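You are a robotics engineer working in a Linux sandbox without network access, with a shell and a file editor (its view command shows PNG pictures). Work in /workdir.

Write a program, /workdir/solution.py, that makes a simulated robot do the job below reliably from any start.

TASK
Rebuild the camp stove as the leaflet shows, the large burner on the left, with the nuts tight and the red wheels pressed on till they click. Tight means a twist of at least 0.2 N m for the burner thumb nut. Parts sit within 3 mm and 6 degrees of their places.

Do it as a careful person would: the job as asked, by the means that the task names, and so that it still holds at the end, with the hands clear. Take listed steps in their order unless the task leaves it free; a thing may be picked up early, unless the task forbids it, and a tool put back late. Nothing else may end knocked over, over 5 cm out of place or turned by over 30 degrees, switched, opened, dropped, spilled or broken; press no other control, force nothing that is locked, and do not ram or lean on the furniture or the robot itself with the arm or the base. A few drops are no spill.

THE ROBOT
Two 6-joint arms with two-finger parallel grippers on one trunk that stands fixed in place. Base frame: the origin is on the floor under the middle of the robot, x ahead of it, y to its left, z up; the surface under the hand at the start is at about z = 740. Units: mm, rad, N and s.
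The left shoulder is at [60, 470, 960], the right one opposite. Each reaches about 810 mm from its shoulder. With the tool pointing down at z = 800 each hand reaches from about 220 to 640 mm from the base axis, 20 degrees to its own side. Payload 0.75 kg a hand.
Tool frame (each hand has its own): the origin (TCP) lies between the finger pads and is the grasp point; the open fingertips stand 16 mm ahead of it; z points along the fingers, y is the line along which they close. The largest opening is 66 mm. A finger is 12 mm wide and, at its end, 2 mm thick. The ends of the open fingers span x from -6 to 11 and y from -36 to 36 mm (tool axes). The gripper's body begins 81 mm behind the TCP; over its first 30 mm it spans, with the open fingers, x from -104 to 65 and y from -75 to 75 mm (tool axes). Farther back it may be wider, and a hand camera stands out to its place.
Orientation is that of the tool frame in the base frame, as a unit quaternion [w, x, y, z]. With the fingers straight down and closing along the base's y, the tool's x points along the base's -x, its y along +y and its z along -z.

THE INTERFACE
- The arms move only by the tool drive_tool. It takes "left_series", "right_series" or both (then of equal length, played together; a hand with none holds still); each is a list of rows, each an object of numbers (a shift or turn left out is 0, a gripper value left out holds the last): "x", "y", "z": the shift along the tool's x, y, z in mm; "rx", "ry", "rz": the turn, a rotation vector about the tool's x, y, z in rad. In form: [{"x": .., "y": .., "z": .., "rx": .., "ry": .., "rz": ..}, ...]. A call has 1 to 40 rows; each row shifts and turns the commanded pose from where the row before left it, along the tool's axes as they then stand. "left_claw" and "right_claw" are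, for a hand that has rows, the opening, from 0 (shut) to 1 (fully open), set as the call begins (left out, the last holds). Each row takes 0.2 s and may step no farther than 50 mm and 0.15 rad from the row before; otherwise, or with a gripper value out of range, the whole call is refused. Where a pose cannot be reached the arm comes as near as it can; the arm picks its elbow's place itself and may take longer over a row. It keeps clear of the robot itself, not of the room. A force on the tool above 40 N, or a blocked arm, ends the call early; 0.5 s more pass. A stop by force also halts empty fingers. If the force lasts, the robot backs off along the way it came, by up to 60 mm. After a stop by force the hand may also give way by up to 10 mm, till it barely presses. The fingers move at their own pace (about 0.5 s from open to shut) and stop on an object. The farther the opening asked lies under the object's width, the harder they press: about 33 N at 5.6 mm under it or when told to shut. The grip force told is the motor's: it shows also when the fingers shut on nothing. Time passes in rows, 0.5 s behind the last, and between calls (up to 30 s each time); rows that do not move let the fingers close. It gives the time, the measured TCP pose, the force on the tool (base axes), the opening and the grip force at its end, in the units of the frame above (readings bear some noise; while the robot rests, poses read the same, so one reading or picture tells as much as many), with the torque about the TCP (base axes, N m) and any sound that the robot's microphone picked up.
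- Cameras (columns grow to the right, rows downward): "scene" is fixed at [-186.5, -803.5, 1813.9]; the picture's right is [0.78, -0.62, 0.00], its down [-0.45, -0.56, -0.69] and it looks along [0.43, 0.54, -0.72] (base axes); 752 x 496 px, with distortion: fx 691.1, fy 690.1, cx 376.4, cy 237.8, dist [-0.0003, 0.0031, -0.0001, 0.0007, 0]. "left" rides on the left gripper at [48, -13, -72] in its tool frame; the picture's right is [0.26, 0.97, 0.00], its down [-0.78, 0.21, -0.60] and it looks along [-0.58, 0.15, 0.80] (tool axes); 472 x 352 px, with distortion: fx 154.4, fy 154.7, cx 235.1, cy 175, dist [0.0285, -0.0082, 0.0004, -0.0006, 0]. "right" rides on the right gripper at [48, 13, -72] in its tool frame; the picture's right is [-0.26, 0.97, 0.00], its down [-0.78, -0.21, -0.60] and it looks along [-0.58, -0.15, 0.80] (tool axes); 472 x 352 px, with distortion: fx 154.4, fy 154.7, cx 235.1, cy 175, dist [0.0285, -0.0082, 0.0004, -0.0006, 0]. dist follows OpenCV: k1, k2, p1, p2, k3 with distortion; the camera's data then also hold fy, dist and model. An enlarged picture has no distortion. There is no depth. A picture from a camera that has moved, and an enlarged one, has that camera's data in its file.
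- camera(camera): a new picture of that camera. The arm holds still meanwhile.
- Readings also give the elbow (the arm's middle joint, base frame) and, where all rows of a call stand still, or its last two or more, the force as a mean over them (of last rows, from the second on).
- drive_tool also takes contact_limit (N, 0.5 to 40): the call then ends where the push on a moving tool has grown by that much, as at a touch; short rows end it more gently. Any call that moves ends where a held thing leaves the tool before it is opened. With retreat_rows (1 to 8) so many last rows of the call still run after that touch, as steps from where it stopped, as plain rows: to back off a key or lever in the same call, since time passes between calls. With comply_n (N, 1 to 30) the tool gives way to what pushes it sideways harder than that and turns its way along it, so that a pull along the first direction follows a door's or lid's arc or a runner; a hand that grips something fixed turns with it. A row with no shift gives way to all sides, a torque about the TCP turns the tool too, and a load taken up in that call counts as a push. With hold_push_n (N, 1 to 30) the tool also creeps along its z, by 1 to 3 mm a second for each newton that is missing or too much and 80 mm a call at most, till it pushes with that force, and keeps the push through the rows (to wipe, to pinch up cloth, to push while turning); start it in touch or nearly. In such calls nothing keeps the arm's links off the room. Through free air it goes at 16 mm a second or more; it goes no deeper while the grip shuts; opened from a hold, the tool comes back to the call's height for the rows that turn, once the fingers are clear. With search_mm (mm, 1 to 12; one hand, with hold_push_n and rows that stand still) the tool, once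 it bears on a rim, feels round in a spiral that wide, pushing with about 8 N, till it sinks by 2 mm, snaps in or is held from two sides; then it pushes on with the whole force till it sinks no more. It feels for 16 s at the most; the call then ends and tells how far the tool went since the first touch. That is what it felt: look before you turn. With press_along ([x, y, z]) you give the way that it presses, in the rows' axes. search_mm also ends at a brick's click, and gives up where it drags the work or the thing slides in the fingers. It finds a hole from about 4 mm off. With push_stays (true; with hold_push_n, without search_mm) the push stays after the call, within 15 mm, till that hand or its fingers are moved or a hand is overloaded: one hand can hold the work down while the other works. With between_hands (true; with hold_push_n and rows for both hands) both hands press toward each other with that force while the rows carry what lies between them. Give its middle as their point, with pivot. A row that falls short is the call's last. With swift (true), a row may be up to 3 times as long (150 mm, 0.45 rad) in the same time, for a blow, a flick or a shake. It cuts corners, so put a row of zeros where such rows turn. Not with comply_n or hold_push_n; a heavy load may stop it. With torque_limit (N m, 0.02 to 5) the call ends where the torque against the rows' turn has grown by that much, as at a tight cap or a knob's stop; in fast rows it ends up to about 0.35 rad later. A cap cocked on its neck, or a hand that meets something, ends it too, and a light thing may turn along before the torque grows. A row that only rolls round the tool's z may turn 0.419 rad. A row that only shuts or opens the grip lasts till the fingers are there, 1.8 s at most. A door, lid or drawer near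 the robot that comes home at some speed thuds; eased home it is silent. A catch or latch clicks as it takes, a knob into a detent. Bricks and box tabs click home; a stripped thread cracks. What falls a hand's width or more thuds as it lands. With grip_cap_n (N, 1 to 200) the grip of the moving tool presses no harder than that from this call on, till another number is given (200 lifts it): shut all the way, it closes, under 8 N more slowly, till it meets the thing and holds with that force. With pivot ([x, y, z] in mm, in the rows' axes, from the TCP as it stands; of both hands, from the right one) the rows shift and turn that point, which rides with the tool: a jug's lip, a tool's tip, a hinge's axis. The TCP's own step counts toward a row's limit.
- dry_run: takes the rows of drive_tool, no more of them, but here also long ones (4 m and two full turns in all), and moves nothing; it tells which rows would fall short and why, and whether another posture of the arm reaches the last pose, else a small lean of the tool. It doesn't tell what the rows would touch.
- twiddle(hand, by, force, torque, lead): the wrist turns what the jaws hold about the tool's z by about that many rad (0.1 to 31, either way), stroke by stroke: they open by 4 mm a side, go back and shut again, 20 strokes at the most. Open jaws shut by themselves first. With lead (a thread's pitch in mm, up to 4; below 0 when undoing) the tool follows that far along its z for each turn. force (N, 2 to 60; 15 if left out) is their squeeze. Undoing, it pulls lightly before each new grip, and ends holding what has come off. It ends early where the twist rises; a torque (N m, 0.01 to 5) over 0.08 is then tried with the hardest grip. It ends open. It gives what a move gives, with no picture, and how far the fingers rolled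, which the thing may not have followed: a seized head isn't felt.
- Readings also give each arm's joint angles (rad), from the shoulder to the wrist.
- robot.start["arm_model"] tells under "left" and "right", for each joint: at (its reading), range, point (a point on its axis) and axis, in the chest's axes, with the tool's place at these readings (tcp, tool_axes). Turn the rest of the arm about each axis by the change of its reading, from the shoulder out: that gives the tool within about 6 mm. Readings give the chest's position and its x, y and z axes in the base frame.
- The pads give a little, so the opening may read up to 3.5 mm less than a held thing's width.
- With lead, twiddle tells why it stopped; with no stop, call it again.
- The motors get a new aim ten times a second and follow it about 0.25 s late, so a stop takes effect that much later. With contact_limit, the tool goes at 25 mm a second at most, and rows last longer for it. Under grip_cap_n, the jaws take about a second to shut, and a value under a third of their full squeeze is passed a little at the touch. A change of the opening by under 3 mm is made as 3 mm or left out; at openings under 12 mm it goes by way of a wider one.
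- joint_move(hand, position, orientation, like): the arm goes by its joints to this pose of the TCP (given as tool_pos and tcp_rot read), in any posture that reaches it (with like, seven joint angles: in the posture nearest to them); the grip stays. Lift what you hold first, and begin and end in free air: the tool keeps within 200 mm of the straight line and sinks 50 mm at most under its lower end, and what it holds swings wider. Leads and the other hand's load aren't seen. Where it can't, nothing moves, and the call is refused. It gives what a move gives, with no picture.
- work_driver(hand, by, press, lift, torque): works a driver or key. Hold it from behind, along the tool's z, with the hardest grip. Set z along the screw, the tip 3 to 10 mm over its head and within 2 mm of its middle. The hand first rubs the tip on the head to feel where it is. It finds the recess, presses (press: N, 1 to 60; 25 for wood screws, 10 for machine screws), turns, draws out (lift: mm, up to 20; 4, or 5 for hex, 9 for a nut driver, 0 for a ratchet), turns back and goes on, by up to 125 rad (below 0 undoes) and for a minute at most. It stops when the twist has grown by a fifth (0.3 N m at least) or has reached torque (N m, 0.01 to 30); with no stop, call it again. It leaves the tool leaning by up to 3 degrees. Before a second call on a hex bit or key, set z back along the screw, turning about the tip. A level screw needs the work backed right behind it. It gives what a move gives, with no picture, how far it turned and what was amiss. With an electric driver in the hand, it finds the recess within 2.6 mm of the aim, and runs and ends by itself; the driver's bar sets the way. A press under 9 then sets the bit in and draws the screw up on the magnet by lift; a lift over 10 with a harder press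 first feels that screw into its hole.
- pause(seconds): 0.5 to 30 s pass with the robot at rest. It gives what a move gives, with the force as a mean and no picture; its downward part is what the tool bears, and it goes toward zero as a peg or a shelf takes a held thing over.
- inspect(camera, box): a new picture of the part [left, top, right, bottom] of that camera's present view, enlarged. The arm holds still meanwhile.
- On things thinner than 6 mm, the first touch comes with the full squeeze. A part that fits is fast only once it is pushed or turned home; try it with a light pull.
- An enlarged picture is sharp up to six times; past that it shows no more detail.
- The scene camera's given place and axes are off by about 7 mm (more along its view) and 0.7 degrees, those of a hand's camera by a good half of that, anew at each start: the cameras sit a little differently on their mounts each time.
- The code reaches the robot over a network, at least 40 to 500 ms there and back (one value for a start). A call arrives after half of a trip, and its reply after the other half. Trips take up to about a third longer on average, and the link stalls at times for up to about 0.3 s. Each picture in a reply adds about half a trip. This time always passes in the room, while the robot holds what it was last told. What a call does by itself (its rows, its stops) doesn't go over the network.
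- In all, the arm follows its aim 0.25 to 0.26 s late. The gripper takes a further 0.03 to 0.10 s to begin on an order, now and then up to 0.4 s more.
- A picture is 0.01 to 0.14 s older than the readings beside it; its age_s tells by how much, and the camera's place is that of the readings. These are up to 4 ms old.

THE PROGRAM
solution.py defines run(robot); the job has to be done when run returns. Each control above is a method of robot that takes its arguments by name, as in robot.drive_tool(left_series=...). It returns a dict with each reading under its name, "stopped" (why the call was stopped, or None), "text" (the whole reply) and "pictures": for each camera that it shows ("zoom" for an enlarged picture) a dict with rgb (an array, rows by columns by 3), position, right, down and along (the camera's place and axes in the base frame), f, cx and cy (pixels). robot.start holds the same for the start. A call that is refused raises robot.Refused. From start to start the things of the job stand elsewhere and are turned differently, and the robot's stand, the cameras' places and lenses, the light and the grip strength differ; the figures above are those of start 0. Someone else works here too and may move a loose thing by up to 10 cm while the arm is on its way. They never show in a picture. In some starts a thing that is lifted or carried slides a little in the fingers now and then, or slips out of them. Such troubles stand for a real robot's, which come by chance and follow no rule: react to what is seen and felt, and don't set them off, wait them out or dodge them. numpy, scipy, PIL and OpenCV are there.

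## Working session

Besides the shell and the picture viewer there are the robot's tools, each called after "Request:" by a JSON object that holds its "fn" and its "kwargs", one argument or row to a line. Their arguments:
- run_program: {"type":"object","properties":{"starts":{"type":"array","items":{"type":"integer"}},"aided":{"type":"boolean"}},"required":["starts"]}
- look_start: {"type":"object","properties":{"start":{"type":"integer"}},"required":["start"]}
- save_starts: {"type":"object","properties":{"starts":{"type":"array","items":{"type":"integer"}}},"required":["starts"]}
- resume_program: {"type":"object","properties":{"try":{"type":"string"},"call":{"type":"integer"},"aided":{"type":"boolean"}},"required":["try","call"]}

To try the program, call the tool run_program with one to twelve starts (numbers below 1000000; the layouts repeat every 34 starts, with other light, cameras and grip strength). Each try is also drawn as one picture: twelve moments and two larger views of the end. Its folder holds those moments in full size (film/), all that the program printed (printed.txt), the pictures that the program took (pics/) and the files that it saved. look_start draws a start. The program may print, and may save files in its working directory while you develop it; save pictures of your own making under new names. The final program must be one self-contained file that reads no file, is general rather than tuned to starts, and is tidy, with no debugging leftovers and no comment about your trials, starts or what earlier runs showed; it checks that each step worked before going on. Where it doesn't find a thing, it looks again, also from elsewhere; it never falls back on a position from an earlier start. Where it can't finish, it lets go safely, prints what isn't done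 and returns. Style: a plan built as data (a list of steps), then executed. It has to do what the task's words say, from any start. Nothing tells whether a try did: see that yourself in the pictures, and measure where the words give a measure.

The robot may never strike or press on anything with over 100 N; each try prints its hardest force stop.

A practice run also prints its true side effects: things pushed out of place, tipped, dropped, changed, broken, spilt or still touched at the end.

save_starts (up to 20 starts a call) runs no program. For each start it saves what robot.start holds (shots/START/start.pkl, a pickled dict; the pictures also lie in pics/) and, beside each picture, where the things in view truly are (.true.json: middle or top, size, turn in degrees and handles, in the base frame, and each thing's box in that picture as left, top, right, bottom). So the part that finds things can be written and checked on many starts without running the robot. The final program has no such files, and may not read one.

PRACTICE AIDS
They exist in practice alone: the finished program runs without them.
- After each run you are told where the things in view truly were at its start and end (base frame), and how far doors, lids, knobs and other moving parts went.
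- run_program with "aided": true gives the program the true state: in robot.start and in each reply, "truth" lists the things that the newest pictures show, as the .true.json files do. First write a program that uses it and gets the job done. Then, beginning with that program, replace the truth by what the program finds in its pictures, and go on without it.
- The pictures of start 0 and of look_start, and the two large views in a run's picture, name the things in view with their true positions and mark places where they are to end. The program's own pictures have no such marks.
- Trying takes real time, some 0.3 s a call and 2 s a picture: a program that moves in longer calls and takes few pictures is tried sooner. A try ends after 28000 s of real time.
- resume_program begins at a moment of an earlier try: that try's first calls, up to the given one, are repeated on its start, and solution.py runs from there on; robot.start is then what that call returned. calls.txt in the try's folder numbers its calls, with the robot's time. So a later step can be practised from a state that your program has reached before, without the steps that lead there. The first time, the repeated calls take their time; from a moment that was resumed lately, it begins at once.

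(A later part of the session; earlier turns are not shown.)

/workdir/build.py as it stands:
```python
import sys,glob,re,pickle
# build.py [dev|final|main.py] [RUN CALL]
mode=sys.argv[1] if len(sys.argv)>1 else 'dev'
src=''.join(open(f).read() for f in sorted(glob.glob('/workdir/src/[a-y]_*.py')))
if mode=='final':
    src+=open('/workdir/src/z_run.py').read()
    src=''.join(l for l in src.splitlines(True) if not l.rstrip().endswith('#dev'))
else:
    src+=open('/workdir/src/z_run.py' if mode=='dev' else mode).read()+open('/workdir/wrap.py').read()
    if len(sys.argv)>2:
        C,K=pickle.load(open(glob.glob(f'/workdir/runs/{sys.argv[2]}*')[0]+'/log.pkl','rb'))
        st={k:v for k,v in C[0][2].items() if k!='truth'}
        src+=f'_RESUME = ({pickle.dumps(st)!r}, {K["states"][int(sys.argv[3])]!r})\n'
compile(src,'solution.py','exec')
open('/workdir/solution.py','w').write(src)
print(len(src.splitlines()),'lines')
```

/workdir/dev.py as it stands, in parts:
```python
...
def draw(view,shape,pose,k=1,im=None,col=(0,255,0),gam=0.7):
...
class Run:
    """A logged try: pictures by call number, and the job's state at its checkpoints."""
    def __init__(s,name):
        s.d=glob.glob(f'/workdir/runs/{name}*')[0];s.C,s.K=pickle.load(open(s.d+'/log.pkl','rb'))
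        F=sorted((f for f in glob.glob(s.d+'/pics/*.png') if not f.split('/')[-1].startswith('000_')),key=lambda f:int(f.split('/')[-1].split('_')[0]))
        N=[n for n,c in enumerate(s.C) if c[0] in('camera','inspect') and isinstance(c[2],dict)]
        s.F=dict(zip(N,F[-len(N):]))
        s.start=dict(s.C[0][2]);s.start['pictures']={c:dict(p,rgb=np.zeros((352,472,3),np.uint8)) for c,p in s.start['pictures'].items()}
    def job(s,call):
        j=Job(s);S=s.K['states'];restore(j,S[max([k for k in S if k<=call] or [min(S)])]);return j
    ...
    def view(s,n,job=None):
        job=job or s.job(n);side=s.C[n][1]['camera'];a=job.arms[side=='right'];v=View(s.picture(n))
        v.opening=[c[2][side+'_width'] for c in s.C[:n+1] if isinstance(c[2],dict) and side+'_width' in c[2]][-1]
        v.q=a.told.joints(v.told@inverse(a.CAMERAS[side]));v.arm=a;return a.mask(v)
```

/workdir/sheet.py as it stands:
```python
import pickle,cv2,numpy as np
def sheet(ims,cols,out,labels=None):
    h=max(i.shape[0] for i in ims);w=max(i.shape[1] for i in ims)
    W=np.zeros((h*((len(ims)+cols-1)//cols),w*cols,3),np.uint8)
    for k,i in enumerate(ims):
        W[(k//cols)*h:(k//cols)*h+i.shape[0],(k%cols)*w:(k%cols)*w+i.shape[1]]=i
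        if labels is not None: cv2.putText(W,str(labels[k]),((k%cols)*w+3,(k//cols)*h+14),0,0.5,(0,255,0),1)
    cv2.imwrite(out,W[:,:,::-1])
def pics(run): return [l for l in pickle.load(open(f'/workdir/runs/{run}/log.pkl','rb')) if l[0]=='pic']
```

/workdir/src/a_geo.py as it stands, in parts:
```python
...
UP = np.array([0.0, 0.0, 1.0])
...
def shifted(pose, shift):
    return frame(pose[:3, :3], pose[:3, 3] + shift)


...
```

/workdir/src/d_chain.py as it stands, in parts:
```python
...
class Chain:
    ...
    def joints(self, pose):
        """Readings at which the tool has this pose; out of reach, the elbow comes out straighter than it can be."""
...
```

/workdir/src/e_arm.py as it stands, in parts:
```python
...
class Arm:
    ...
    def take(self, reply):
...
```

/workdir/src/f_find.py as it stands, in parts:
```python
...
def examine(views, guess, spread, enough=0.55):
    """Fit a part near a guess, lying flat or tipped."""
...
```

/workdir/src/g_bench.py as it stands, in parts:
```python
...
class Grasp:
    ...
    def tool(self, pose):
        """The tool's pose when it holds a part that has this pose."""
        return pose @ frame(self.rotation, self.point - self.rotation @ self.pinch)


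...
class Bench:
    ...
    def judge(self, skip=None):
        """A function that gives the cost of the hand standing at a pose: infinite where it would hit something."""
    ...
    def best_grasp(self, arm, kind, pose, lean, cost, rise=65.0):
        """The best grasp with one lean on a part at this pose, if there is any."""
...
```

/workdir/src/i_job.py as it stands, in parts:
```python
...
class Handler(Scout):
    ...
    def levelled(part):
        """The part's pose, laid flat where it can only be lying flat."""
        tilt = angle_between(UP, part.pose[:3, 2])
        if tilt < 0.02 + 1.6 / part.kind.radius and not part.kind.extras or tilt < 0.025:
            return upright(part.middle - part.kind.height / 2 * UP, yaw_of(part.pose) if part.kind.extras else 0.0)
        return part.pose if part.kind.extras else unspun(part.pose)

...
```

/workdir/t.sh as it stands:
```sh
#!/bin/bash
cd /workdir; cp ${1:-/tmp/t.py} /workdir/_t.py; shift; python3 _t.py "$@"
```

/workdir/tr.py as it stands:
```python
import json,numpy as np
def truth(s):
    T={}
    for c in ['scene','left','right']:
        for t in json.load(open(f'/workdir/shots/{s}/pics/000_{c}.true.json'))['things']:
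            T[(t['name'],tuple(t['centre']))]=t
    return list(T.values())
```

```bash
cd /workdir; for s in 1; do grep -B12 -A8 "TROUBLE the [ls]" runs/024_start$s/say.txt | cut -c1-170; done; echo ======; grep -B9 -A6 "TROUBLE the small rib" runs/024_start2/say.txt | cut -c1-170; echo =====;  grep -B9 -A6 "has slipped" runs/024_start5/say.txt | cut -c1-170
```

```text
[126 249s]   on seat small dish 0.53 [ 0.58 -0.    0.29  1.3  -1.18 -0.02]
[126 249s] checkpoint 3
[126 249s] STEP fit the large ribbed ring as layer 2
[126 249s]    transfer cost 2.87
[126 249s] fetch large ribbed ring right Grasp 0.70 [469.41 108.55 751.83] direct
[128 256s]   close look large ribbed ring 0.59 [468.61 107.24 752.76] [-0.8  -1.31  0.93] 0.11
[131 262s]   down [ 0.51 -0.98 -0.19] [ -9.4 -12.8   3.9]
[132 263s]   gripped 54.60 54 [ 0.42 -0.25 -0.26]
[136 271s]   in hand 0.76 0.75 164 [ 0.56 -0.   -1.02  0.12 -0.6   0.  ] 54.60
[137 271s]   local stove 0.79 207 [ 0.02 -0.32  0.01 -0.09  0.21 -0.1 ]
[140 278s]   down [ 4.09 -0.02 14.26] [-5.1 -5.4 12.7]
[141 278s]   in hand 0.17 0.22 145 [-6.27 -0.22 -1.53 -0.21 14.9  -0.  ] 54.60
[141 278s] TROUBLE the large ribbed ring has slipped
[149 296s]   down [ 3.95 -0.45  6.6 ] [-6.6 -2.   6.7]
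[154 306s]   refound stove 0.80 1061 [ 0.27  0.16  0.43  0.16 -0.06 -0.01]
[154 306s]    transfer cost 0.66
[154 306s] fetch large ribbed ring right Grasp 0.15 [ 530. -250.  744.] direct
[156 314s]   close look large ribbed ring 0.67 [ 533.26 -250.61  745.17] [ 3.26 -0.61  1.17] 0.34
[159 320s]   down [-0.24 -0.03  0.29] [-0.4  0.3  3.2]
[160 321s]   gripped 55.00 54 [-0.2  -0.23  0.01]
[164 328s]   in hand 0.68 0.68 202 [-0.53  0.1  -0.84 -0.06  0.    0.  ] 55.00
--
[174 342s] fetch small ribbed ring right Grasp 0.00 [ 422.87 -280.23  749.99] direct
[176 347s]   close look small ribbed ring 0.63 [ 422.47 -280.04  752.92] [-0.4   0.19  2.93] 0.36
[179 353s]   down [0.45 0.71 0.52] [0.5 0.8 3.8]
[180 354s]   gripped 40.20 40 [ 0.34  0.19 -0.08]
[184 360s]   in hand 0.73 0.74 193 [ 0.05  0.11 -0.72  0.2  -0.01  0.  ] 40.20
[185 360s]   local stove 0.87 348 [-0.37 -0.28  0.36 -0.02 -0.02 -0.01]
[188 367s]   down [0.6  0.78 1.49] [0.5 0.2 5.6]
[189 369s]   down [0.6  0.67 0.69] [-0.2 -1.2  5.7]
[190 369s]   in hand 0.43 0.44 193 [-0.7  -0.08 -0.08  0.08  1.4  -0.  ] 39.80
[190 369s]   arrived [0.19 0.1  0.11]
[194 374s]   local stove 0.80 424 [-0.3  -0.4   0.13 -0.23  0.09  0.02]
[194 374s]   on seat small ribbed ring 0.35 [0.09 0.82 6.91 0.65 2.01 0.01]
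[194 374s] TROUBLE the small ribbed ring is not on its seat
[201 384s]   refound stove 0.80 1053 [-0.12  0.01 -0.02  0.14 -0.05 -0.02]
[203 388s]   local stove 0.78 616 [-0.16 -0.13  0.27 -0.04  0.03  0.06]
[203 388s]   on seat small ribbed ring 0.46 [ 0.6  -0.02  0.81  0.25 -0.11 -0.  ]
[203 388s] checkpoint 5
[203 388s] STEP fit the large plain ring as layer 3
[203 388s]    transfer cost 11.31
[203 388s] fetch large plain ring left Grasp 0.90 [353.83 208.29 751.81] direct
[206 401s]   close look large plain ring 0.44 [354.26 207.72 752.4 ] [ 0.43 -0.57  0.59] 0.35
--
[228 438s]   in hand 0.72 0.72 135 [ 0.4   0.01 -0.06 -0.05 -0.07 -0.  ] 53.00
[229 438s]   local stove 0.72 251 [-0.17  0.58  0.36 -0.06  0.2  -0.17]
[231 443s]   down [ 1.12 -1.9   9.72] [-16.6  20.5   3.5]
[232 445s]   down [ 0.99 -2.4   3.74] [ 1.2 -1.6  5.9]
[233 447s]   down [ 0.84 -2.53  5.37] [-19.1  20.5   7.6]
[234 447s]   in hand 0.61 0.62 134 [-0.52 -0.01  0.2   0.05 -0.8  -0.  ] 53.00
[234 447s]   arrived [ 0.53 -2.11  5.06]
[237 452s]   in hand 0.73 0.74 134 [ 0.42  0.03 -0.08  0.05 -0.05 -0.  ] 53.00
[238 452s]   local stove 0.72 239 [-0.09  0.67  0.28 -0.09  0.11 -0.26]
[243 461s]   down [ 2.28 -3.32 26.65] [-7.6  9.1  8. ]
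[244 461s]   in hand 0.73 0.74 134 [-0.07 -0.02  0.01 -0.04  0.05 -0.  ] 53.00
[244 461s]   arrived [ 2.22 -3.28 26.15]
[245 464s] TROUBLE the large plain ring does not go on
[253 480s]   down [ 2.33 -0.92  2.53] [-12.8   7.    5.1]
[254 482s]   down [ 2.43 -1.37  2.54] [1.3 0.5 4.2]
[255 483s]   down [ 2.49 -2.04  2.5 ] [-0.3  2.2  7.4]
[261 499s]   refound stove 0.81 1050 [-0.14  0.2   0.33  0.16 -0.03  0.01]
[261 499s]    transfer cost 10.40
[261 499s] fetch large plain ring left Grasp 0.90 [520.  30. 744.] direct
[264 511s]   close look large plain ring 0.75 [521.96  29.79 744.06] [ 1.96 -0.21  0.06] 0.33
[267 517s]   down [ 1.19 -0.06  1.52] [-12.5   6.6   7.6]
======
[146 325s]   in hand 0.78 0.77 188 [ 0.58  0.05 -0.72 -0.03  0.03  0.  ] 40.70
[147 325s]   local stove 0.84 362 [-0.42  0.08  0.43  0.16  0.06 -0.02]
[150 333s]   down [ 0.86  1.51 11.15] [-2.  -1.1 13.8]
[151 333s]   in hand 0.22 0.54 176 [-2.09 -0.05  0.9  -0.34 16.69  0.  ] 40.70
[151 333s]   arrived [-0.37 -0.18 11.52]
[154 339s]   in hand 0.78 0.79 177 [-0.04  0.03  0.09  0.2  -2.31  0.  ] 40.70
[155 339s]   local stove 0.80 430 [-0.25  0.01  0.44 -0.04  0.11 -0.02]
[160 351s]   down [ 1.61  2.69 13.08] [-6.  -5.5 17.4]
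[161 351s]   in hand 0.13 0.20 181 [ 1.41 -0.05 -6.95  0.07 12.66  0.  ] 39.80
[161 351s] TROUBLE the small ribbed ring has slipped
[169 370s]   down [1.07 2.73 7.05] [-5.1 -7.8 12. ]
[175 388s]   refound stove 0.83 1143 [-0.07  0.07  0.01 -0.1   0.11  0.  ]
[175 388s]    transfer cost 0.57
[175 388s] fetch small ribbed ring right Grasp 0.15 [ 441.7  -283.32  751.68] direct
[178 401s]   close look small ribbed ring 0.76 [ 441.52 -283.2   752.15] [-0.18  0.12  0.47] 0.26
[181 407s]   down [ 0.56  0.04 -0.25] [1.8 0.9 3. ]
=====
[116 261s] fetch large ribbed ring left Grasp 0.42 [488.8  221.49 752.67] direct
[119 274s]   close look large ribbed ring 0.77 [488.45 221.88 753.47] [-0.35  0.39  0.81] 0.29
[122 281s]   down [ 1.93 -0.74  2.2 ] [ 3.1 -0.9  3. ]
[123 282s]   down [-0.38 -0.19 -1.38] [ 0.  -0.4  3.9]
[124 284s]   gripped 53.90 54 [-0.38 -0.18 -1.48]
[128 292s]   in hand 0.67 0.68 180 [-0.2  -0.09 -0.48 -0.16 -0.02  0.  ] 53.90
[129 292s]   local stove 0.75 318 [-0.1   0.45  0.21  0.08  0.03  0.14]
[131 299s]   down [ 3.32 -1.22 15.05] [ 0.4  1.5 12.9]
[132 299s]   in hand 0.18 0.19 175 [ 1.93  0.15  1.32 -0.11  1.37 -0.  ] 53.50
[132 299s] TROUBLE the large ribbed ring has slipped
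[140 317s]   down [ 1.96 -4.53  9.11] [-6.   6.6  9.5]
[146 335s]   refound stove 0.78 1322 [ 0.28 -0.22  0.49 -0.03  0.02  0.02]
[146 335s]    transfer cost 1.12
[146 335s] fetch large ribbed ring left Grasp 0.42 [477.71 309.07 752.6 ] direct
[149 348s]   close look large ribbed ring 0.59 [477.06 308.57 753.27] [-0.65 -0.5   0.67] 0.26
[153 356s]   down [-0.57  0.23 -0.67] [ 2.7 -1.3  3.1]
```

```bash
cd /workdir; cat > /tmp/t.py <<'E'
from dev import *
ims=[];lab=[]
for name,calls in (('024_start1',[136,141,194,244]),('024_start2',[146,151,161]),('024_start5',[128,132])):
    R=Run(name)
    for n in calls:
        j=R.job(n);v=R.view(n,j)
        im=draw(v,None,None,1);ims.append(im);lab.append(f'{name[4:]} {n}')
    S=[(n,m) for n,m in R.K['settle'] if calls[0]<n<calls[-1] and n<calls[0]+20]
    print(name,S)
sheet(ims,3,'pics/a.png',lab)
E
./t.sh
```

```text
Traceback (most recent call last):
  File "/workdir/_t.py", line 6, in <module>
    j=R.job(n);v=R.view(n,j)
                 ~~~~~~^^^^^
  File "/workdir/dev.py", line 35, in view
    job=job or s.job(n);side=s.C[n][1]['camera'];a=job.arms[side=='right'];v=View(s.picture(n))
                             ~~~~~~~~~^^^^^^^^^^
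KeyError: 'camera'
```

View /workdir/pics/a.png

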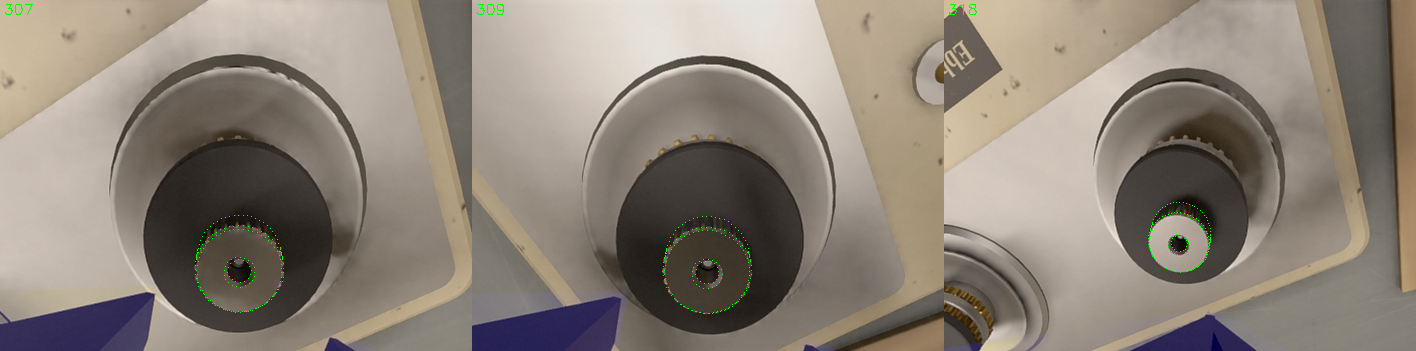

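```bash
cd /workdir; cat > /tmp/t.py <<'E'
from dev import *
ims=[];lab=[]
for name,calls in (('024_start1',[136,141,194,244]),('024_start2',[146,151,161]),('024_start5',[128,132])):
    R=Run(name)
    for n in calls:
        while n not in R.F: n-=1
        j=R.job(n);v=R.view(n,j)
        im=draw(v,None,None,1);ims.append(im);lab.append(f'{name[4:]} {n}')
    S=[(n,m) for n,m in R.K['settle'] if calls[0]<n<calls[0]+20]
    print(name,S)
sheet(ims,3,'pics/a.png',lab)
E
./t.sh
```

```text
024_start1 [(142, array([-0.27,  0.54, -0.  ])), (150, array([0.07, 1.49, 1.63])), (151, array([-0.11,  1.29,  0.15])), (152, array([-0.42,  1.47,  2.08])), (153, array([-0.86,  0.63,  1.47]))]
024_start2 [(148, array([-0.3 ,  0.98, -1.9 ])), (149, array([-0.02,  0.39,  1.  ])), (156, array([ 0.22, -1.79, -1.59])), (157, array([-0.37,  1.4 , -0.01])), (158, array([-0.08,  1.17,  0.98])), (159, array([ 0.38, -0.05, -0.7 ]))]
024_start5 [(130, array([-0.28,  0.56,  0.29])), (139, array([-0.31, -1.14, -0.63]))]
```

```bash
cd /workdir; sed -i "s#s.d=glob.glob(f'/workdir/runs/{name}\*')\[0\]#s.d=sorted(glob.glob(f'/workdir/runs/{name}*'))[0]#" dev.py; sed -i "s#glob.glob(f'/workdir/runs/{sys.argv\[2\]}\*')\[0\]#sorted(glob.glob(f'/workdir/runs/{sys.argv[2]}*'))[0]#" build.py; ./t.sh
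```

```text
024_start1 [(138, array([-0.02, -1.56, -1.35])), (139, array([ 0.52, -0.48,  1.39])), (148, array([ 1.36, -0.03,  0.8 ]))]
024_start2 [(148, array([-0.3 ,  0.98, -1.9 ])), (149, array([-0.02,  0.39,  1.  ])), (156, array([ 0.22, -1.79, -1.59])), (157, array([-0.37,  1.4 , -0.01])), (158, array([-0.08,  1.17,  0.98])), (159, array([ 0.38, -0.05, -0.7 ]))]
024_start5 [(130, array([-0.28,  0.56,  0.29])), (139, array([-0.31, -1.14, -0.63]))]
```

View /workdir/pics/a.png

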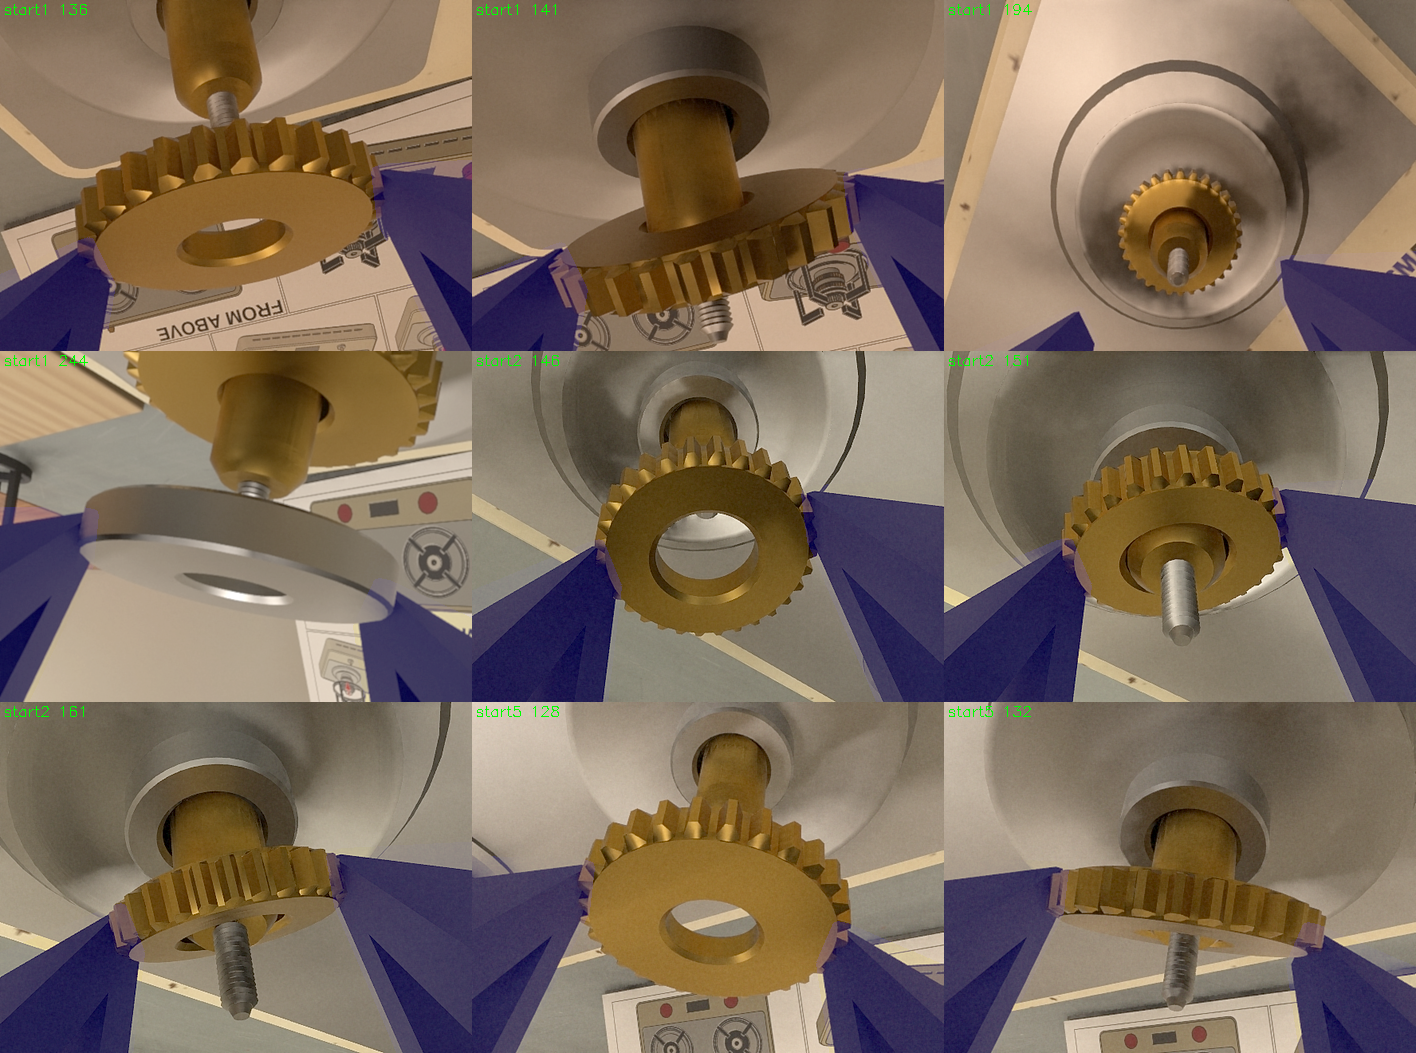

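```bash
cd /workdir; sed -n '/\[203 /,/\[300 /p' runs/024_start1/say.txt | grep -v "local stove" | cut -c1-150 | head -60; grep -h "^\[.*stove 0" runs/024_start1/say.txt | head -1
```

```text
[203 388s]   on seat small ribbed ring 0.46 [ 0.6  -0.02  0.81  0.25 -0.11 -0.  ]
[203 388s] checkpoint 5
[203 388s] STEP fit the large plain ring as layer 3
[203 388s]    transfer cost 11.31
[203 388s] fetch large plain ring left Grasp 0.90 [353.83 208.29 751.81] direct
[206 401s]   close look large plain ring 0.44 [354.26 207.72 752.4 ] [ 0.43 -0.57  0.59] 0.35
[211 410s]   down [ 1.53 -1.21  0.91] [-6.5  8.1  6.1]
[212 411s]   gripped 53.00 56 [ 1.71 -1.55  0.87]
[216 420s]   in hand 0.72 0.72 135 [-0.01  0.23  0.61 -0.22 -0.34  0.  ] 53.00
[222 430s]   down [ 0.9  -1.9   8.15] [-1.4  1.4  5.1]
[223 432s]   down [ 1.2 -1.8  3.2] [ 5.3 -5.6  4.9]
[224 434s]   down [ 1.33 -2.61  7.14] [-22.7  25.5   6.3]
[225 434s]   in hand 0.64 0.65 133 [-0.32 -0.02  0.07 -0.01 -0.03 -0.  ] 53.00
[225 434s]   arrived [ 1.12 -2.36  6.71]
[228 438s]   in hand 0.72 0.72 135 [ 0.4   0.01 -0.06 -0.05 -0.07 -0.  ] 53.00
[231 443s]   down [ 1.12 -1.9   9.72] [-16.6  20.5   3.5]
[232 445s]   down [ 0.99 -2.4   3.74] [ 1.2 -1.6  5.9]
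[233 447s]   down [ 0.84 -2.53  5.37] [-19.1  20.5   7.6]
[234 447s]   in hand 0.61 0.62 134 [-0.52 -0.01  0.2   0.05 -0.8  -0.  ] 53.00
[234 447s]   arrived [ 0.53 -2.11  5.06]
[237 452s]   in hand 0.73 0.74 134 [ 0.42  0.03 -0.08  0.05 -0.05 -0.  ] 53.00
[243 461s]   down [ 2.28 -3.32 26.65] [-7.6  9.1  8. ]
[244 461s]   in hand 0.73 0.74 134 [-0.07 -0.02  0.01 -0.04  0.05 -0.  ] 53.00
[244 461s]   arrived [ 2.22 -3.28 26.15]
[245 464s] TROUBLE the large plain ring does not go on
[253 480s]   down [ 2.33 -0.92  2.53] [-12.8   7.    5.1]
[254 482s]   down [ 2.43 -1.37  2.54] [1.3 0.5 4.2]
[255 483s]   down [ 2.49 -2.04  2.5 ] [-0.3  2.2  7.4]
[261 499s]   refound stove 0.81 1050 [-0.14  0.2   0.33  0.16 -0.03  0.01]
[261 499s]    transfer cost 10.40
[261 499s] fetch large plain ring left Grasp 0.90 [520.  30. 744.] direct
[264 511s]   close look large plain ring 0.75 [521.96  29.79 744.06] [ 1.96 -0.21  0.06] 0.33
[267 517s]   down [ 1.19 -0.06  1.52] [-12.5   6.6   7.6]
[268 518s]   down [ 1.47 -0.6   1.37] [1.2 1.6 5.4]
[269 520s]   down [ 1.56 -0.53  1.29] [-1.9  4.4  7.6]
[270 521s]   gripped 53.00 56 [ 1.92 -1.58  1.39]
[274 530s]   in hand 0.68 0.69 135 [ 2.91  0.13  1.3   0.08 -0.07  0.  ] 53.00
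[280 539s]   down [ 1.21 -1.73  6.56] [-8.2  9.4  4.3]
[281 541s]   down [ 1.33 -1.97  1.86] [ 5.3 -4.2  3.3]
[282 543s]   down [ 1.27 -1.67  1.35] [ 2.3 -2.7  4. ]
[283 543s]   in hand 0.51 0.52 133 [-0.38 -0.03  0.12  0.04 -0.47  0.  ] 53.00
[283 543s]   arrived [ 1.03 -1.37  0.96]
[287 548s]   on seat large plain ring 0.54 [-0.22  0.24 -0.45 -0.55 -0.67 -0.  ]
[287 548s] checkpoint 6
[287 548s] STEP fit the small plain ring as layer 3
[287 548s]    transfer cost 2.65
[287 548s] fetch small plain ring right Grasp 0.42 [ 293.35 -564.19  740.86] direct
[290 562s]   close look small plain ring 0.72 [ 294.9  -563.4   743.07] [1.55 0.79 2.21] 0.33
[293 568s]   down [ 1.37 -1.61  0.21] [-5.5  4.2  9.2]
[294 569s]   gripped 40.20 42 [ 1.88 -1.67 -0.09]
[298 578s]   in hand 0.70 0.71 166 [-0.49 -0.2   0.44 -0.46  0.68  0.  ] 40.20
[303 586s]   down [ 0.28  0.05 -0.28] [1.7 1.4 4.6]
[304 586s]   in hand 0.56 0.56 167 [-0.02 -0.01 -0.04 -0.2   0.19 -0.  ] 40.20
[304 586s]   arrived [ 0.28  0.03 -0.82]
[308 592s]   on seat small plain ring 0.47 [ 0.28 -0.06 -0.4   1.33 -0.34  0.  ]
[308 592s] checkpoint 7
[308 592s] STEP fit the large ribbed ring as layer 4
[308 592s]    transfer cost 10.57
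[308 592s] fetch large ribbed ring left Grasp 0.90 [427.   223.55 752.06] direct
[311 604s]   close look large ribbed ring 0.62 [426.7  221.47 753.93] [-0.3  -2.08  1.87] 0.36
[5 6s] stove 0.54 1405 [ 450.59 -131.14  787.43] 3.14
```

```bash
cd /workdir; grep -B8 -A7 "TROUBLE the \(small\|right\)" runs/024_start4/say.txt | cut -c1-150;  grep -B4 -A3 "TROUBLE no" runs/024_start4/say.txt | cut -c1-150 | head -20; echo ==== 12; grep -B5 -A3 "TROUBLE" runs/024_start12/say.txt | cut -c1-150; grep "part small plain" runs/024_start12/say.txt
```

```text
[99 211s]   gripped 32.60 33.20 [-0.18  0.07  0.15]
[103 218s]   in hand 0.65 0.65 232 [ 0.14 -0.09 -0.55 -0.07 -0.48 -0.01] 32.60
[104 218s]   local stove 0.82 150 [-0.35  0.09  0.18  0.08  0.01 -0.05]
[109 228s]   down [0.61 0.04 1.28] [3.7 2.2 1.6]
[110 228s]   in hand 0.40 0.40 233 [-0.24 -0.08 -0.39 -0.06  2.15  0.01] 32.60
[110 228s]   arrived [ 0.44 -0.14  0.39]
[114 234s]   local stove 0.78 419 [-0.26  0.12  0.49  0.14  0.08  0.  ]
[114 234s]   on seat small dish 0.45 [-0.11  1.45 -4.76  1.68  1.04 -0.43]
[114 234s] TROUBLE the small dish is not on its seat
[121 245s]   refound stove 0.77 1282 [ 0.    0.14 -0.14 -0.05 -0.06  0.02]
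[123 249s]   local stove 0.79 525 [-0.48  0.09  0.31  0.08  0.12 -0.02]
[123 249s]   on seat small dish 0.60 [ 0.3  -0.33 -0.32 -1.01 -0.16 -0.01]
[123 249s] checkpoint 3
[123 249s] STEP fit the large ribbed ring as layer 2
[123 249s]    transfer cost 1.22
[123 249s] fetch large ribbed ring left Grasp 0.42 [439.22  84.25 753.39] direct
--
[233 473s] checkpoint 8
[233 473s] STEP fit the small ribbed ring as layer 4
[233 473s]    transfer cost 2.02
[233 473s] fetch small ribbed ring right Grasp 0.00 [ 426.56 -476.19  751.51] direct
[236 484s]   close look small ribbed ring 0.64 [ 426.42 -475.03  752.64] [-0.14  1.16  1.13] 0.38
[238 488s]   close look small ribbed ring 0.57 [ 426.44 -475.12  752.86] [ 0.02 -0.09  0.22] 0.42
[241 494s]   down [ 0.13 -0.19  0.98] [3.3 0.  3. ]
[242 495s]   gripped 40.70 40 [-0.19 -0.14  0.58]
[244 499s] TROUBLE the right arm stopped: stopped in row 4 (right hand): the held thing left the tool; the commanded pose is now the measured one
[251 510s]   refound stove 0.78 1221 [-0.12  0.1  -0.01 -0.02 -0.03  0.01]
[253 514s]   local stove 0.81 577 [-0.34 -0.11  0.31  0.15  0.14 -0.08]
[253 514s]   on seat small ribbed ring 0.11 [ 1.64 -4.26  2.54  1.92  1.46 -0.01]
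[255 519s]   part small ribbed ring [ 422.48 -474.83  752.6 ] 0.79 0.69
[255 519s]    transfer cost 1.90
[255 519s] fetch small ribbed ring right Grasp 0.00 [ 422.48 -474.83  752.6 ] direct
[257 523s]   close look small ribbed ring 0.53 [ 422.84 -474.44  752.85] [0.36 0.39 0.25] 0.37
[764 1504s]   local stove 0.65 252 [ 1.32 -0.21  0.47 -0.13  0.03 -0.23]
[764 1504s]   on seat pan support 0.55 [-0.46  0.41 -0.24  0.48 -0.08  0.13]
[764 1504s] checkpoint 14
[764 1504s] STEP set a pan support round the small burner
[764 1504s] TROUBLE no hand can bring the pan support to its place
[771 1515s]   refound stove 0.81 1019 [ 1.2  -0.45 -0.13 -0.03 -0.02 -0.19]
[771 1515s] TROUBLE no hand can bring the pan support to its place
[776 1522s]   refound stove 0.80 1016 [ 0.14  0.24 -0.21 -0.04 -0.03  0.  ]
[776 1522s] TROUBLE no hand can bring the pan support to its place
[781 1529s]   refound stove 0.81 1018 [-0.15 -0.25  0.   -0.04 -0.03 -0.02]
[781 1529s] TROUBLE no hand can bring the pan support to its place
[786 1536s]   refound stove 0.80 1012 [ 0.13  0.19  0.05 -0.02 -0.04 -0.01]
[786 1536s] TROUBLE no hand can bring the pan support to its place
[791 1543s]   refound stove 0.79 1018 [-0.02 -0.22 -0.07 -0.03 -0.04  0.  ]
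[791 1543s] TROUBLE no hand can bring the pan support to its place
==== 12
[178 356s] checkpoint 6
[178 356s] STEP fit the small plain ring as layer 3
[178 356s]    transfer cost 9.15
[178 356s] fetch small plain ring right Grasp 0.42 [ 311.61 -424.52  751.08] direct
[181 370s]   close look small plain ring 0.71 [ 311.93 -424.12  749.55] [ 0.32  0.39 -1.52] 20.08
[182 371s] TROUBLE out of the right arm's reach
[189 386s]   refound stove 0.82 1304 [-0.02  0.17 -0.14 -0.03 -0.03  0.02]
[189 386s]    transfer cost 9.91
[189 386s] fetch small plain ring right Grasp 0.50 [ 311.93 -424.12  749.55] direct
[191 396s]   close look small plain ring 0.69 [ 311.86 -423.92  749.59] [-0.08  0.21  0.04] 20.10
[191 396s] TROUBLE out of the right arm's reach
[198 411s]   refound stove 0.83 1304 [-0.11 -0.36 -0.11 -0.06 -0.05  0.  ]
[198 411s]    transfer cost 9.52
[198 411s] fetch small plain ring right Grasp 0.50 [ 311.86 -423.92  749.59] direct
[200 420s]   close look small plain ring 0.70 [ 311.72 -423.95  749.57] [-0.14 -0.03 -0.03] 20.09
[200 420s] TROUBLE out of the right arm's reach
[207 435s]   refound stove 0.83 1303 [ 0.05 -0.01  0.11 -0.06 -0.05 -0.  ]
[207 435s]    transfer cost 9.54
[207 435s] fetch small plain ring right Grasp 0.50 [ 311.72 -423.95  749.57] direct
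[209 445s]   close look small plain ring 0.70 [ 311.77 -424.01  749.5 ] [ 0.06 -0.06 -0.07] 20.17
[209 445s] TROUBLE out of the right arm's reach
[216 460s]   refound stove 0.82 1306 [ 0.03  0.19  0.1   0.   -0.04  0.  ]
[216 460s]    transfer cost 9.64
[216 460s] fetch small plain ring right Grasp 0.90 [ 311.77 -424.01  749.5 ] direct
[219 474s]   close look small plain ring 0.75 [ 312.1  -425.39  749.08] [ 0.32 -1.38 -0.42] 19.79
[221 476s]   close look small plain ring 0.00 [ 312.1  -425.39  749.08] [0. 0. 0.] 19.79
[221 476s] TROUBLE the small plain ring is not where it was
[228 491s]   refound stove 0.83 1313 [ 0.14 -0.01  0.01 -0.   -0.04 -0.02]
[230 495s]   local stove 0.84 603 [-0.32  0.02  0.52  0.17  0.21 -0.07]
[230 495s]   on seat small plain ring 0.23 [ 0.39 -0.01  6.66  6.49  5.08 -0.02]
[232 500s]   part small plain ring [ 312.39 -425.1   748.66] 29.79 0.74
[232 500s]    transfer cost 5.93
[232 500s] fetch small plain ring right Grasp 0.62 [ 312.39 -425.1   748.66] direct
[234 510s]   close look small plain ring 0.18 [ 311.03 -424.57  749.75] [-1.36  0.52  1.09] 20.52
[234 510s] TROUBLE the small plain ring is not where it was
[71 149s]   part small plain ring [ 311.61 -424.52  751.08] 19.25 0.69
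[232 500s]   part small plain ring [ 312.39 -425.1   748.66] 29.79 0.74
```

```bash
cd /workdir; cat > /tmp/t.py <<'E'
from dev import *
R=Run('024_start12')
for n in range(179,184):
    c=R.C[n];print(n,c[0],{k:(len(v) if isinstance(v,list) else v) for k,v in c[1].items()},c[2].get('right_joint angles') if isinstance(c[2],dict) else c[2], c[2].get('stopped'))
j=R.job(181);a=j.arms[1];a.take(R.C[181][2]);b=j.bench
p=[p for p in b.loose if p.kind.name=='small plain ring'][0]
v=R.view(181,j);f=examine([v],p,6);p.pose=j.levelled(f);print(p.pose)
print('q now',a.q)
cost=b.judge(p)
for lean in b.LEANS:
    g=b.best_grasp(a,p.kind,p.pose,lean,cost)
    if g: print(lean,g.heading,g.cost,a.chain.joints(g.tool(p.pose)),a.chain.joints(shifted(g.tool(p.pose),55*UP)),g.tool(p.pose)[:3,2])
ims=[draw(R.view(n,j),p.kind.shape,p.pose) for n in (181,219,221,234)]
sheet(ims,4,'pics/a.png')
E
./t.sh
```

```text
179 drive_tool {'left_series': 25} [0.005, -0.468, 0.0, 2.147, -0.079, 1.478, 0.058] None
180 drive_tool {'right_series': 30, 'right_claw': 0.8484848484848485} [-0.155, -0.024, 0.0, 2.663, 0.857, 0.606, -2.896] None
181 inspect {'camera': 'right', 'box': 4} None None
182 drive_tool {'right_series': 3} [-0.099, 0.082, 0.0, 2.663, 0.956, 0.494, -3.056] None
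183 pause {'seconds': 0.5} [-0.098, 0.086, 0.0, 2.663, 0.96, 0.492, -3.056] NoneTraceback (most recent call last):
  File "/workdir/_t.py", line 5, in <module>
    j=R.job(181);a=j.arms[1];a.take(R.C[181][2]);b=j.bench
                             ~~~~~~^^^^^^^^^^^^^
  File "/workdir/src/e_arm.py", line 43, in take
    w, x, y, z = reply[f"{self.side}_tcp_rot"]
                 ~~~~~^^^^^^^^^^^^^^^^^^^^^^^^
KeyError: 'right_tcp_rot'
```

View /workdir/pics/a.png

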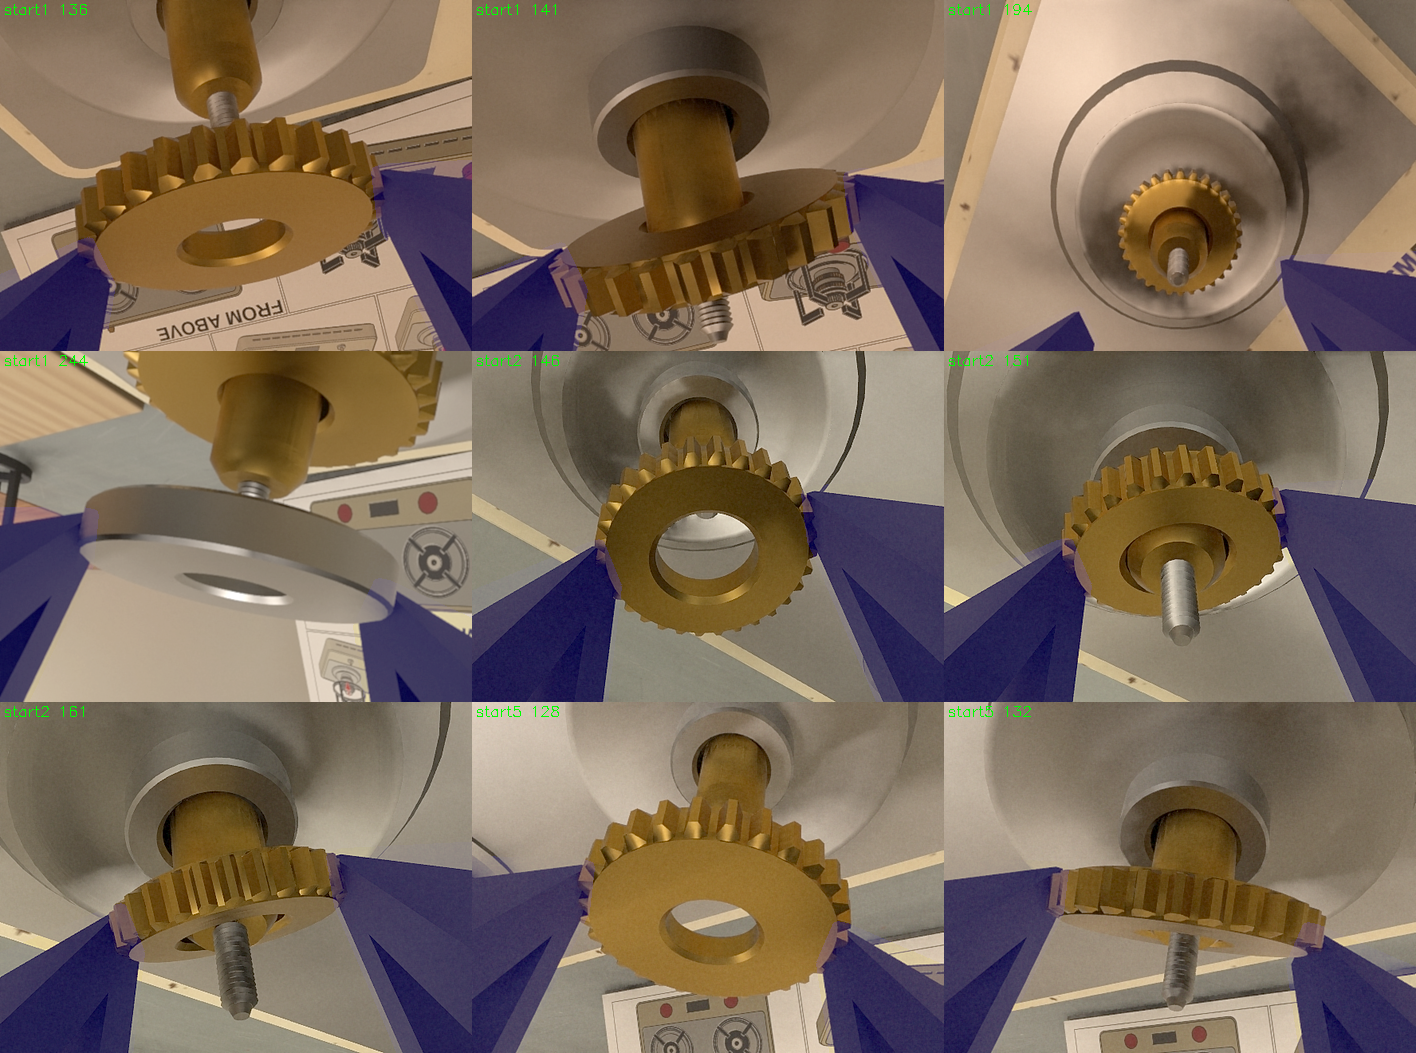

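```bash
cd /workdir; cat > /tmp/t.py <<'E'
from dev import *
R=Run('024_start12')
print(R.start['arm_model']['right']['range'],R.start['arm_model']['right']['at'])
j=R.job(181);a=j.arms[1];a.take(R.C[180][2]);b=j.bench
p=[p for p in b.loose if p.kind.name=='small plain ring'][0]
print('q now',a.q, a.angles, a.chain.errors)
for m in R.K['moves']:
    if 178<m[1]<235 and m[0]=='right': print(m[1],m[2],m[3],R.C[m[1]][2]['right_joint angles'])
v=R.view(181,j);f=examine([v],p,6);p.pose=j.levelled(f);print(p.pose)
cost=b.judge(p)
for lean in b.LEANS:
    g=b.best_grasp(a,p.kind,p.pose,lean,cost)
    if g: print(lean,g.heading,g.cost,a.chain.joints(g.tool(p.pose)),a.chain.joints(shifted(g.tool(p.pose),55*UP)),g.tool(p.pose)[:3,2])
ims=[draw(R.view(n,j),p.kind.shape,p.pose) for n in (181,219,221,234)]
sheet(ims,4,'pics/a.png')
E
./t.sh
```

```text
[[-3.05433, 3.05433], [-1.81514, 1.22173], [0.0, 0.0], [0.03491, 3.10669], [-3.05433, 3.05433], [-1.8326, 2.19911], [-3.05433, 3.05433]] [0.34837, 0.0178, 0.0, 1.47166, 0.0, 1.66225, 0.34575]
q now [-0.16 -0.03  2.66  0.86  0.61 -2.89] [-0.155, -0.024, 0.0, 2.663, 0.857, 0.606, -2.896] [  0.01  -0.01   0.01   0.08  -0.02  -0.03  21.19 -13.93  -0.24   0.     0.01   0.    -0.84   0.11   0.4   -0.    -0.    -0.  ]
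180 [-0.16 -0.02  2.67  0.86  0.6  -2.9 ] [-0.16 -0.03  2.66  0.86  0.61 -2.89] [-0.155, -0.024, 0.0, 2.663, 0.857, 0.606, -2.896]
182 [-0.1   0.09  2.67  0.97  0.49 -3.08] [-0.1   0.08  2.66  0.96  0.5  -3.06] [-0.099, 0.082, 0.0, 2.663, 0.956, 0.494, -3.056]
185 [-0.1   0.09  2.67  0.97  0.49 -3.08] [-0.1   0.08  2.67  0.96  0.49 -3.05] [-0.098, 0.086, 0.0, 2.665, 0.963, 0.49, -3.056]
186 [-0.1  -0.25  2.58  0.54  0.77 -2.55] [-0.09 -0.24  2.6   0.54  0.76 -2.54] [-0.094, -0.234, 0.0, 2.595, 0.543, 0.759, -2.545]
188 [ 0.79  0.28  1.14 -0.09  1.58  0.05] [ 0.79  0.29  1.15 -0.09  1.58  0.05] [0.789, 0.288, 0.0, 1.15, -0.087, 1.576, 0.047]
190 [-0.17  0.01  2.63  0.8   0.66 -2.94] [-0.17  0.01  2.63  0.79  0.65 -2.94] [-0.168, 0.01, 0.0, 2.628, 0.796, 0.649, -2.944]
194 [-0.17  0.01  2.63  0.8   0.66 -2.94] [-0.17  0.01  2.63  0.8   0.65 -2.94] [-0.168, 0.012, 0.0, 2.63, 0.796, 0.648, -2.944]
195 [-0.17 -0.29  2.53  0.53  0.93 -2.58] [-0.17 -0.27  2.54  0.53  0.93 -2.59] [-0.173, -0.269, 0.0, 2.543, 0.532, 0.923, -2.588]
197 [ 0.79  0.28  1.14 -0.09  1.58  0.06] [ 0.79  0.29  1.14 -0.09  1.58  0.06] [0.791, 0.286, 0.0, 1.147, -0.086, 1.583, 0.056]
199 [-0.17  0.01  2.63  0.8   0.66 -2.94] [-0.17  0.01  2.63  0.79  0.66 -2.94] [-0.168, 0.009, 0.0, 2.627, 0.791, 0.658, -2.943]
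203 [-0.17  0.01  2.63  0.8   0.66 -2.94] [-0.17  0.01  2.63  0.8   0.66 -2.94] [-0.168, 0.009, 0.0, 2.63, 0.794, 0.654, -2.943]
204 [-0.17 -0.29  2.53  0.54  0.93 -2.58] [-0.17 -0.28  2.54  0.53  0.93 -2.59] [-0.171, -0.276, 0.0, 2.545, 0.534, 0.929, -2.583]
206 [ 0.79  0.28  1.14 -0.09  1.58  0.06] [ 0.79  0.29  1.15 -0.09  1.58  0.06] [0.791, 0.286, 0.0, 1.15, -0.086, 1.58, 0.056]
208 [-0.17  0.01  2.63  0.8   0.66 -2.94] [-0.17  0.01  2.62  0.79  0.66 -2.94] [-0.169, 0.014, 0.0, 2.623, 0.796, 0.654, -2.943]
212 [-0.17  0.01  2.63  0.8   0.66 -2.94] [-0.17  0.02  2.63  0.79  0.66 -2.94] [-0.169, 0.017, 0.0, 2.627, 0.798, 0.653, -2.946]
213 [-0.17 -0.28  2.53  0.54  0.93 -2.58] [-0.17 -0.26  2.54  0.54  0.93 -2.59] [-0.173, -0.258, 0.0, 2.536, 0.536, 0.93, -2.59]
215 [ 0.79  0.28  1.14 -0.09  1.58  0.06] [ 0.79  0.28  1.15 -0.09  1.58  0.05] [0.787, 0.284, 0.0, 1.154, -0.086, 1.578, 0.051]
218 [ 1.14  0.5   2.62 -1.37  1.18 -2.83] [ 1.26  0.29  2.66 -1.2   1.25 -2.92] [1.258, 0.29, 0.0, 2.658, -1.204, 1.244, -2.918]
220 [ 1.16  0.52  2.67 -1.46  1.18 -2.78] [ 1.46  0.04  2.69 -0.99  1.4  -2.99] [1.456, 0.038, 0.0, 2.684, -0.986, 1.403, -2.993]
224 [ 1.16  0.52  2.67 -1.46  1.18 -2.78] [ 1.46  0.04  2.69 -0.99  1.41 -2.99] [1.459, 0.037, 0.0, 2.686, -0.986, 1.403, -2.988]
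225 [ 2.07 -0.35  2.64 -0.47  1.93 -2.93] [ 2.   -0.32  2.49 -0.52  2.05 -2.82] [1.998, -0.318, 0.0, 2.485, -0.524, 2.049, -2.826]
227 [ 0.78  0.29  1.14 -0.08  1.57  0.06] [ 0.79  0.29  1.15 -0.08  1.57  0.06] [0.785, 0.29, 0.0, 1.155, -0.084, 1.567, 0.059]
229 [ 0.66  0.4   1.47 -0.09  1.13  0.05] [ 0.66  0.41  1.47 -0.09  1.14  0.05] [0.663, 0.408, 0.0, 1.464, -0.091, 1.14, 0.052]
231 [ 0.16 -0.61  2.53 -0.08  1.07  0.04] [ 0.17 -0.59  2.53 -0.08  1.07  0.05] [0.164, -0.592, 0.0, 2.529, -0.079, 1.072, 0.045]
233 [ 0.33  0.08  2.42 -0.24  0.8  -2.8 ] [ 0.33  0.08  2.42 -0.24  0.8  -2.8 ] [0.332, 0.082, 0.0, 2.416, -0.237, 0.799, -2.801]
[[   0.94   -0.     -0.34  313.31]
 [  -0.      1.     -0.01 -424.09]
 [   0.34    0.01    0.94  745.8 ]
 [   0.      0.      0.      1.  ]]
0.15 4.607669225265029 14.91729264762914 [ 0.47  0.2   2.72 -1.7   0.3  -2.47] [ 0.47 -0.09  2.7  -0.86  0.42  2.94] [ 0.32 -0.14 -0.94]
0.3 3.3510321638291125 8.207430927856548 [ 0.3   0.2   2.57 -0.29  0.36 -2.79] [ 0.3  -0.03  2.54 -0.21  0.61 -2.88] [ 0.06 -0.05 -1.  ]
0.42 1.9896753472735356 9.022880451039299 [-0.1   0.23  2.67  1.27  0.43  2.87] [-0.1  -0.04  2.66  0.77  0.56 -2.86] [ 0.16  0.38 -0.91]
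0.5 1.9896753472735356 8.46828533240444 [-0.17  0.27  2.64  1.17  0.52  2.91] [-0.17  0.01  2.63  0.79  0.66 -2.94] [ 0.12  0.45 -0.89]
0.8 5.550147021341967 9.632267091548915 [ 1.12  0.71  2.65 -1.63  1.08 -2.59] [ 1.12  0.42  2.72 -1.51  1.1  -2.84] [ 0.74 -0.47 -0.48]
0.9 5.445427266222308 7.793254654184061 [ 1.14  0.76  2.55 -1.46  1.13 -2.63] [ 1.14  0.49  2.63 -1.37  1.18 -2.84] [ 0.71 -0.58 -0.41]
```

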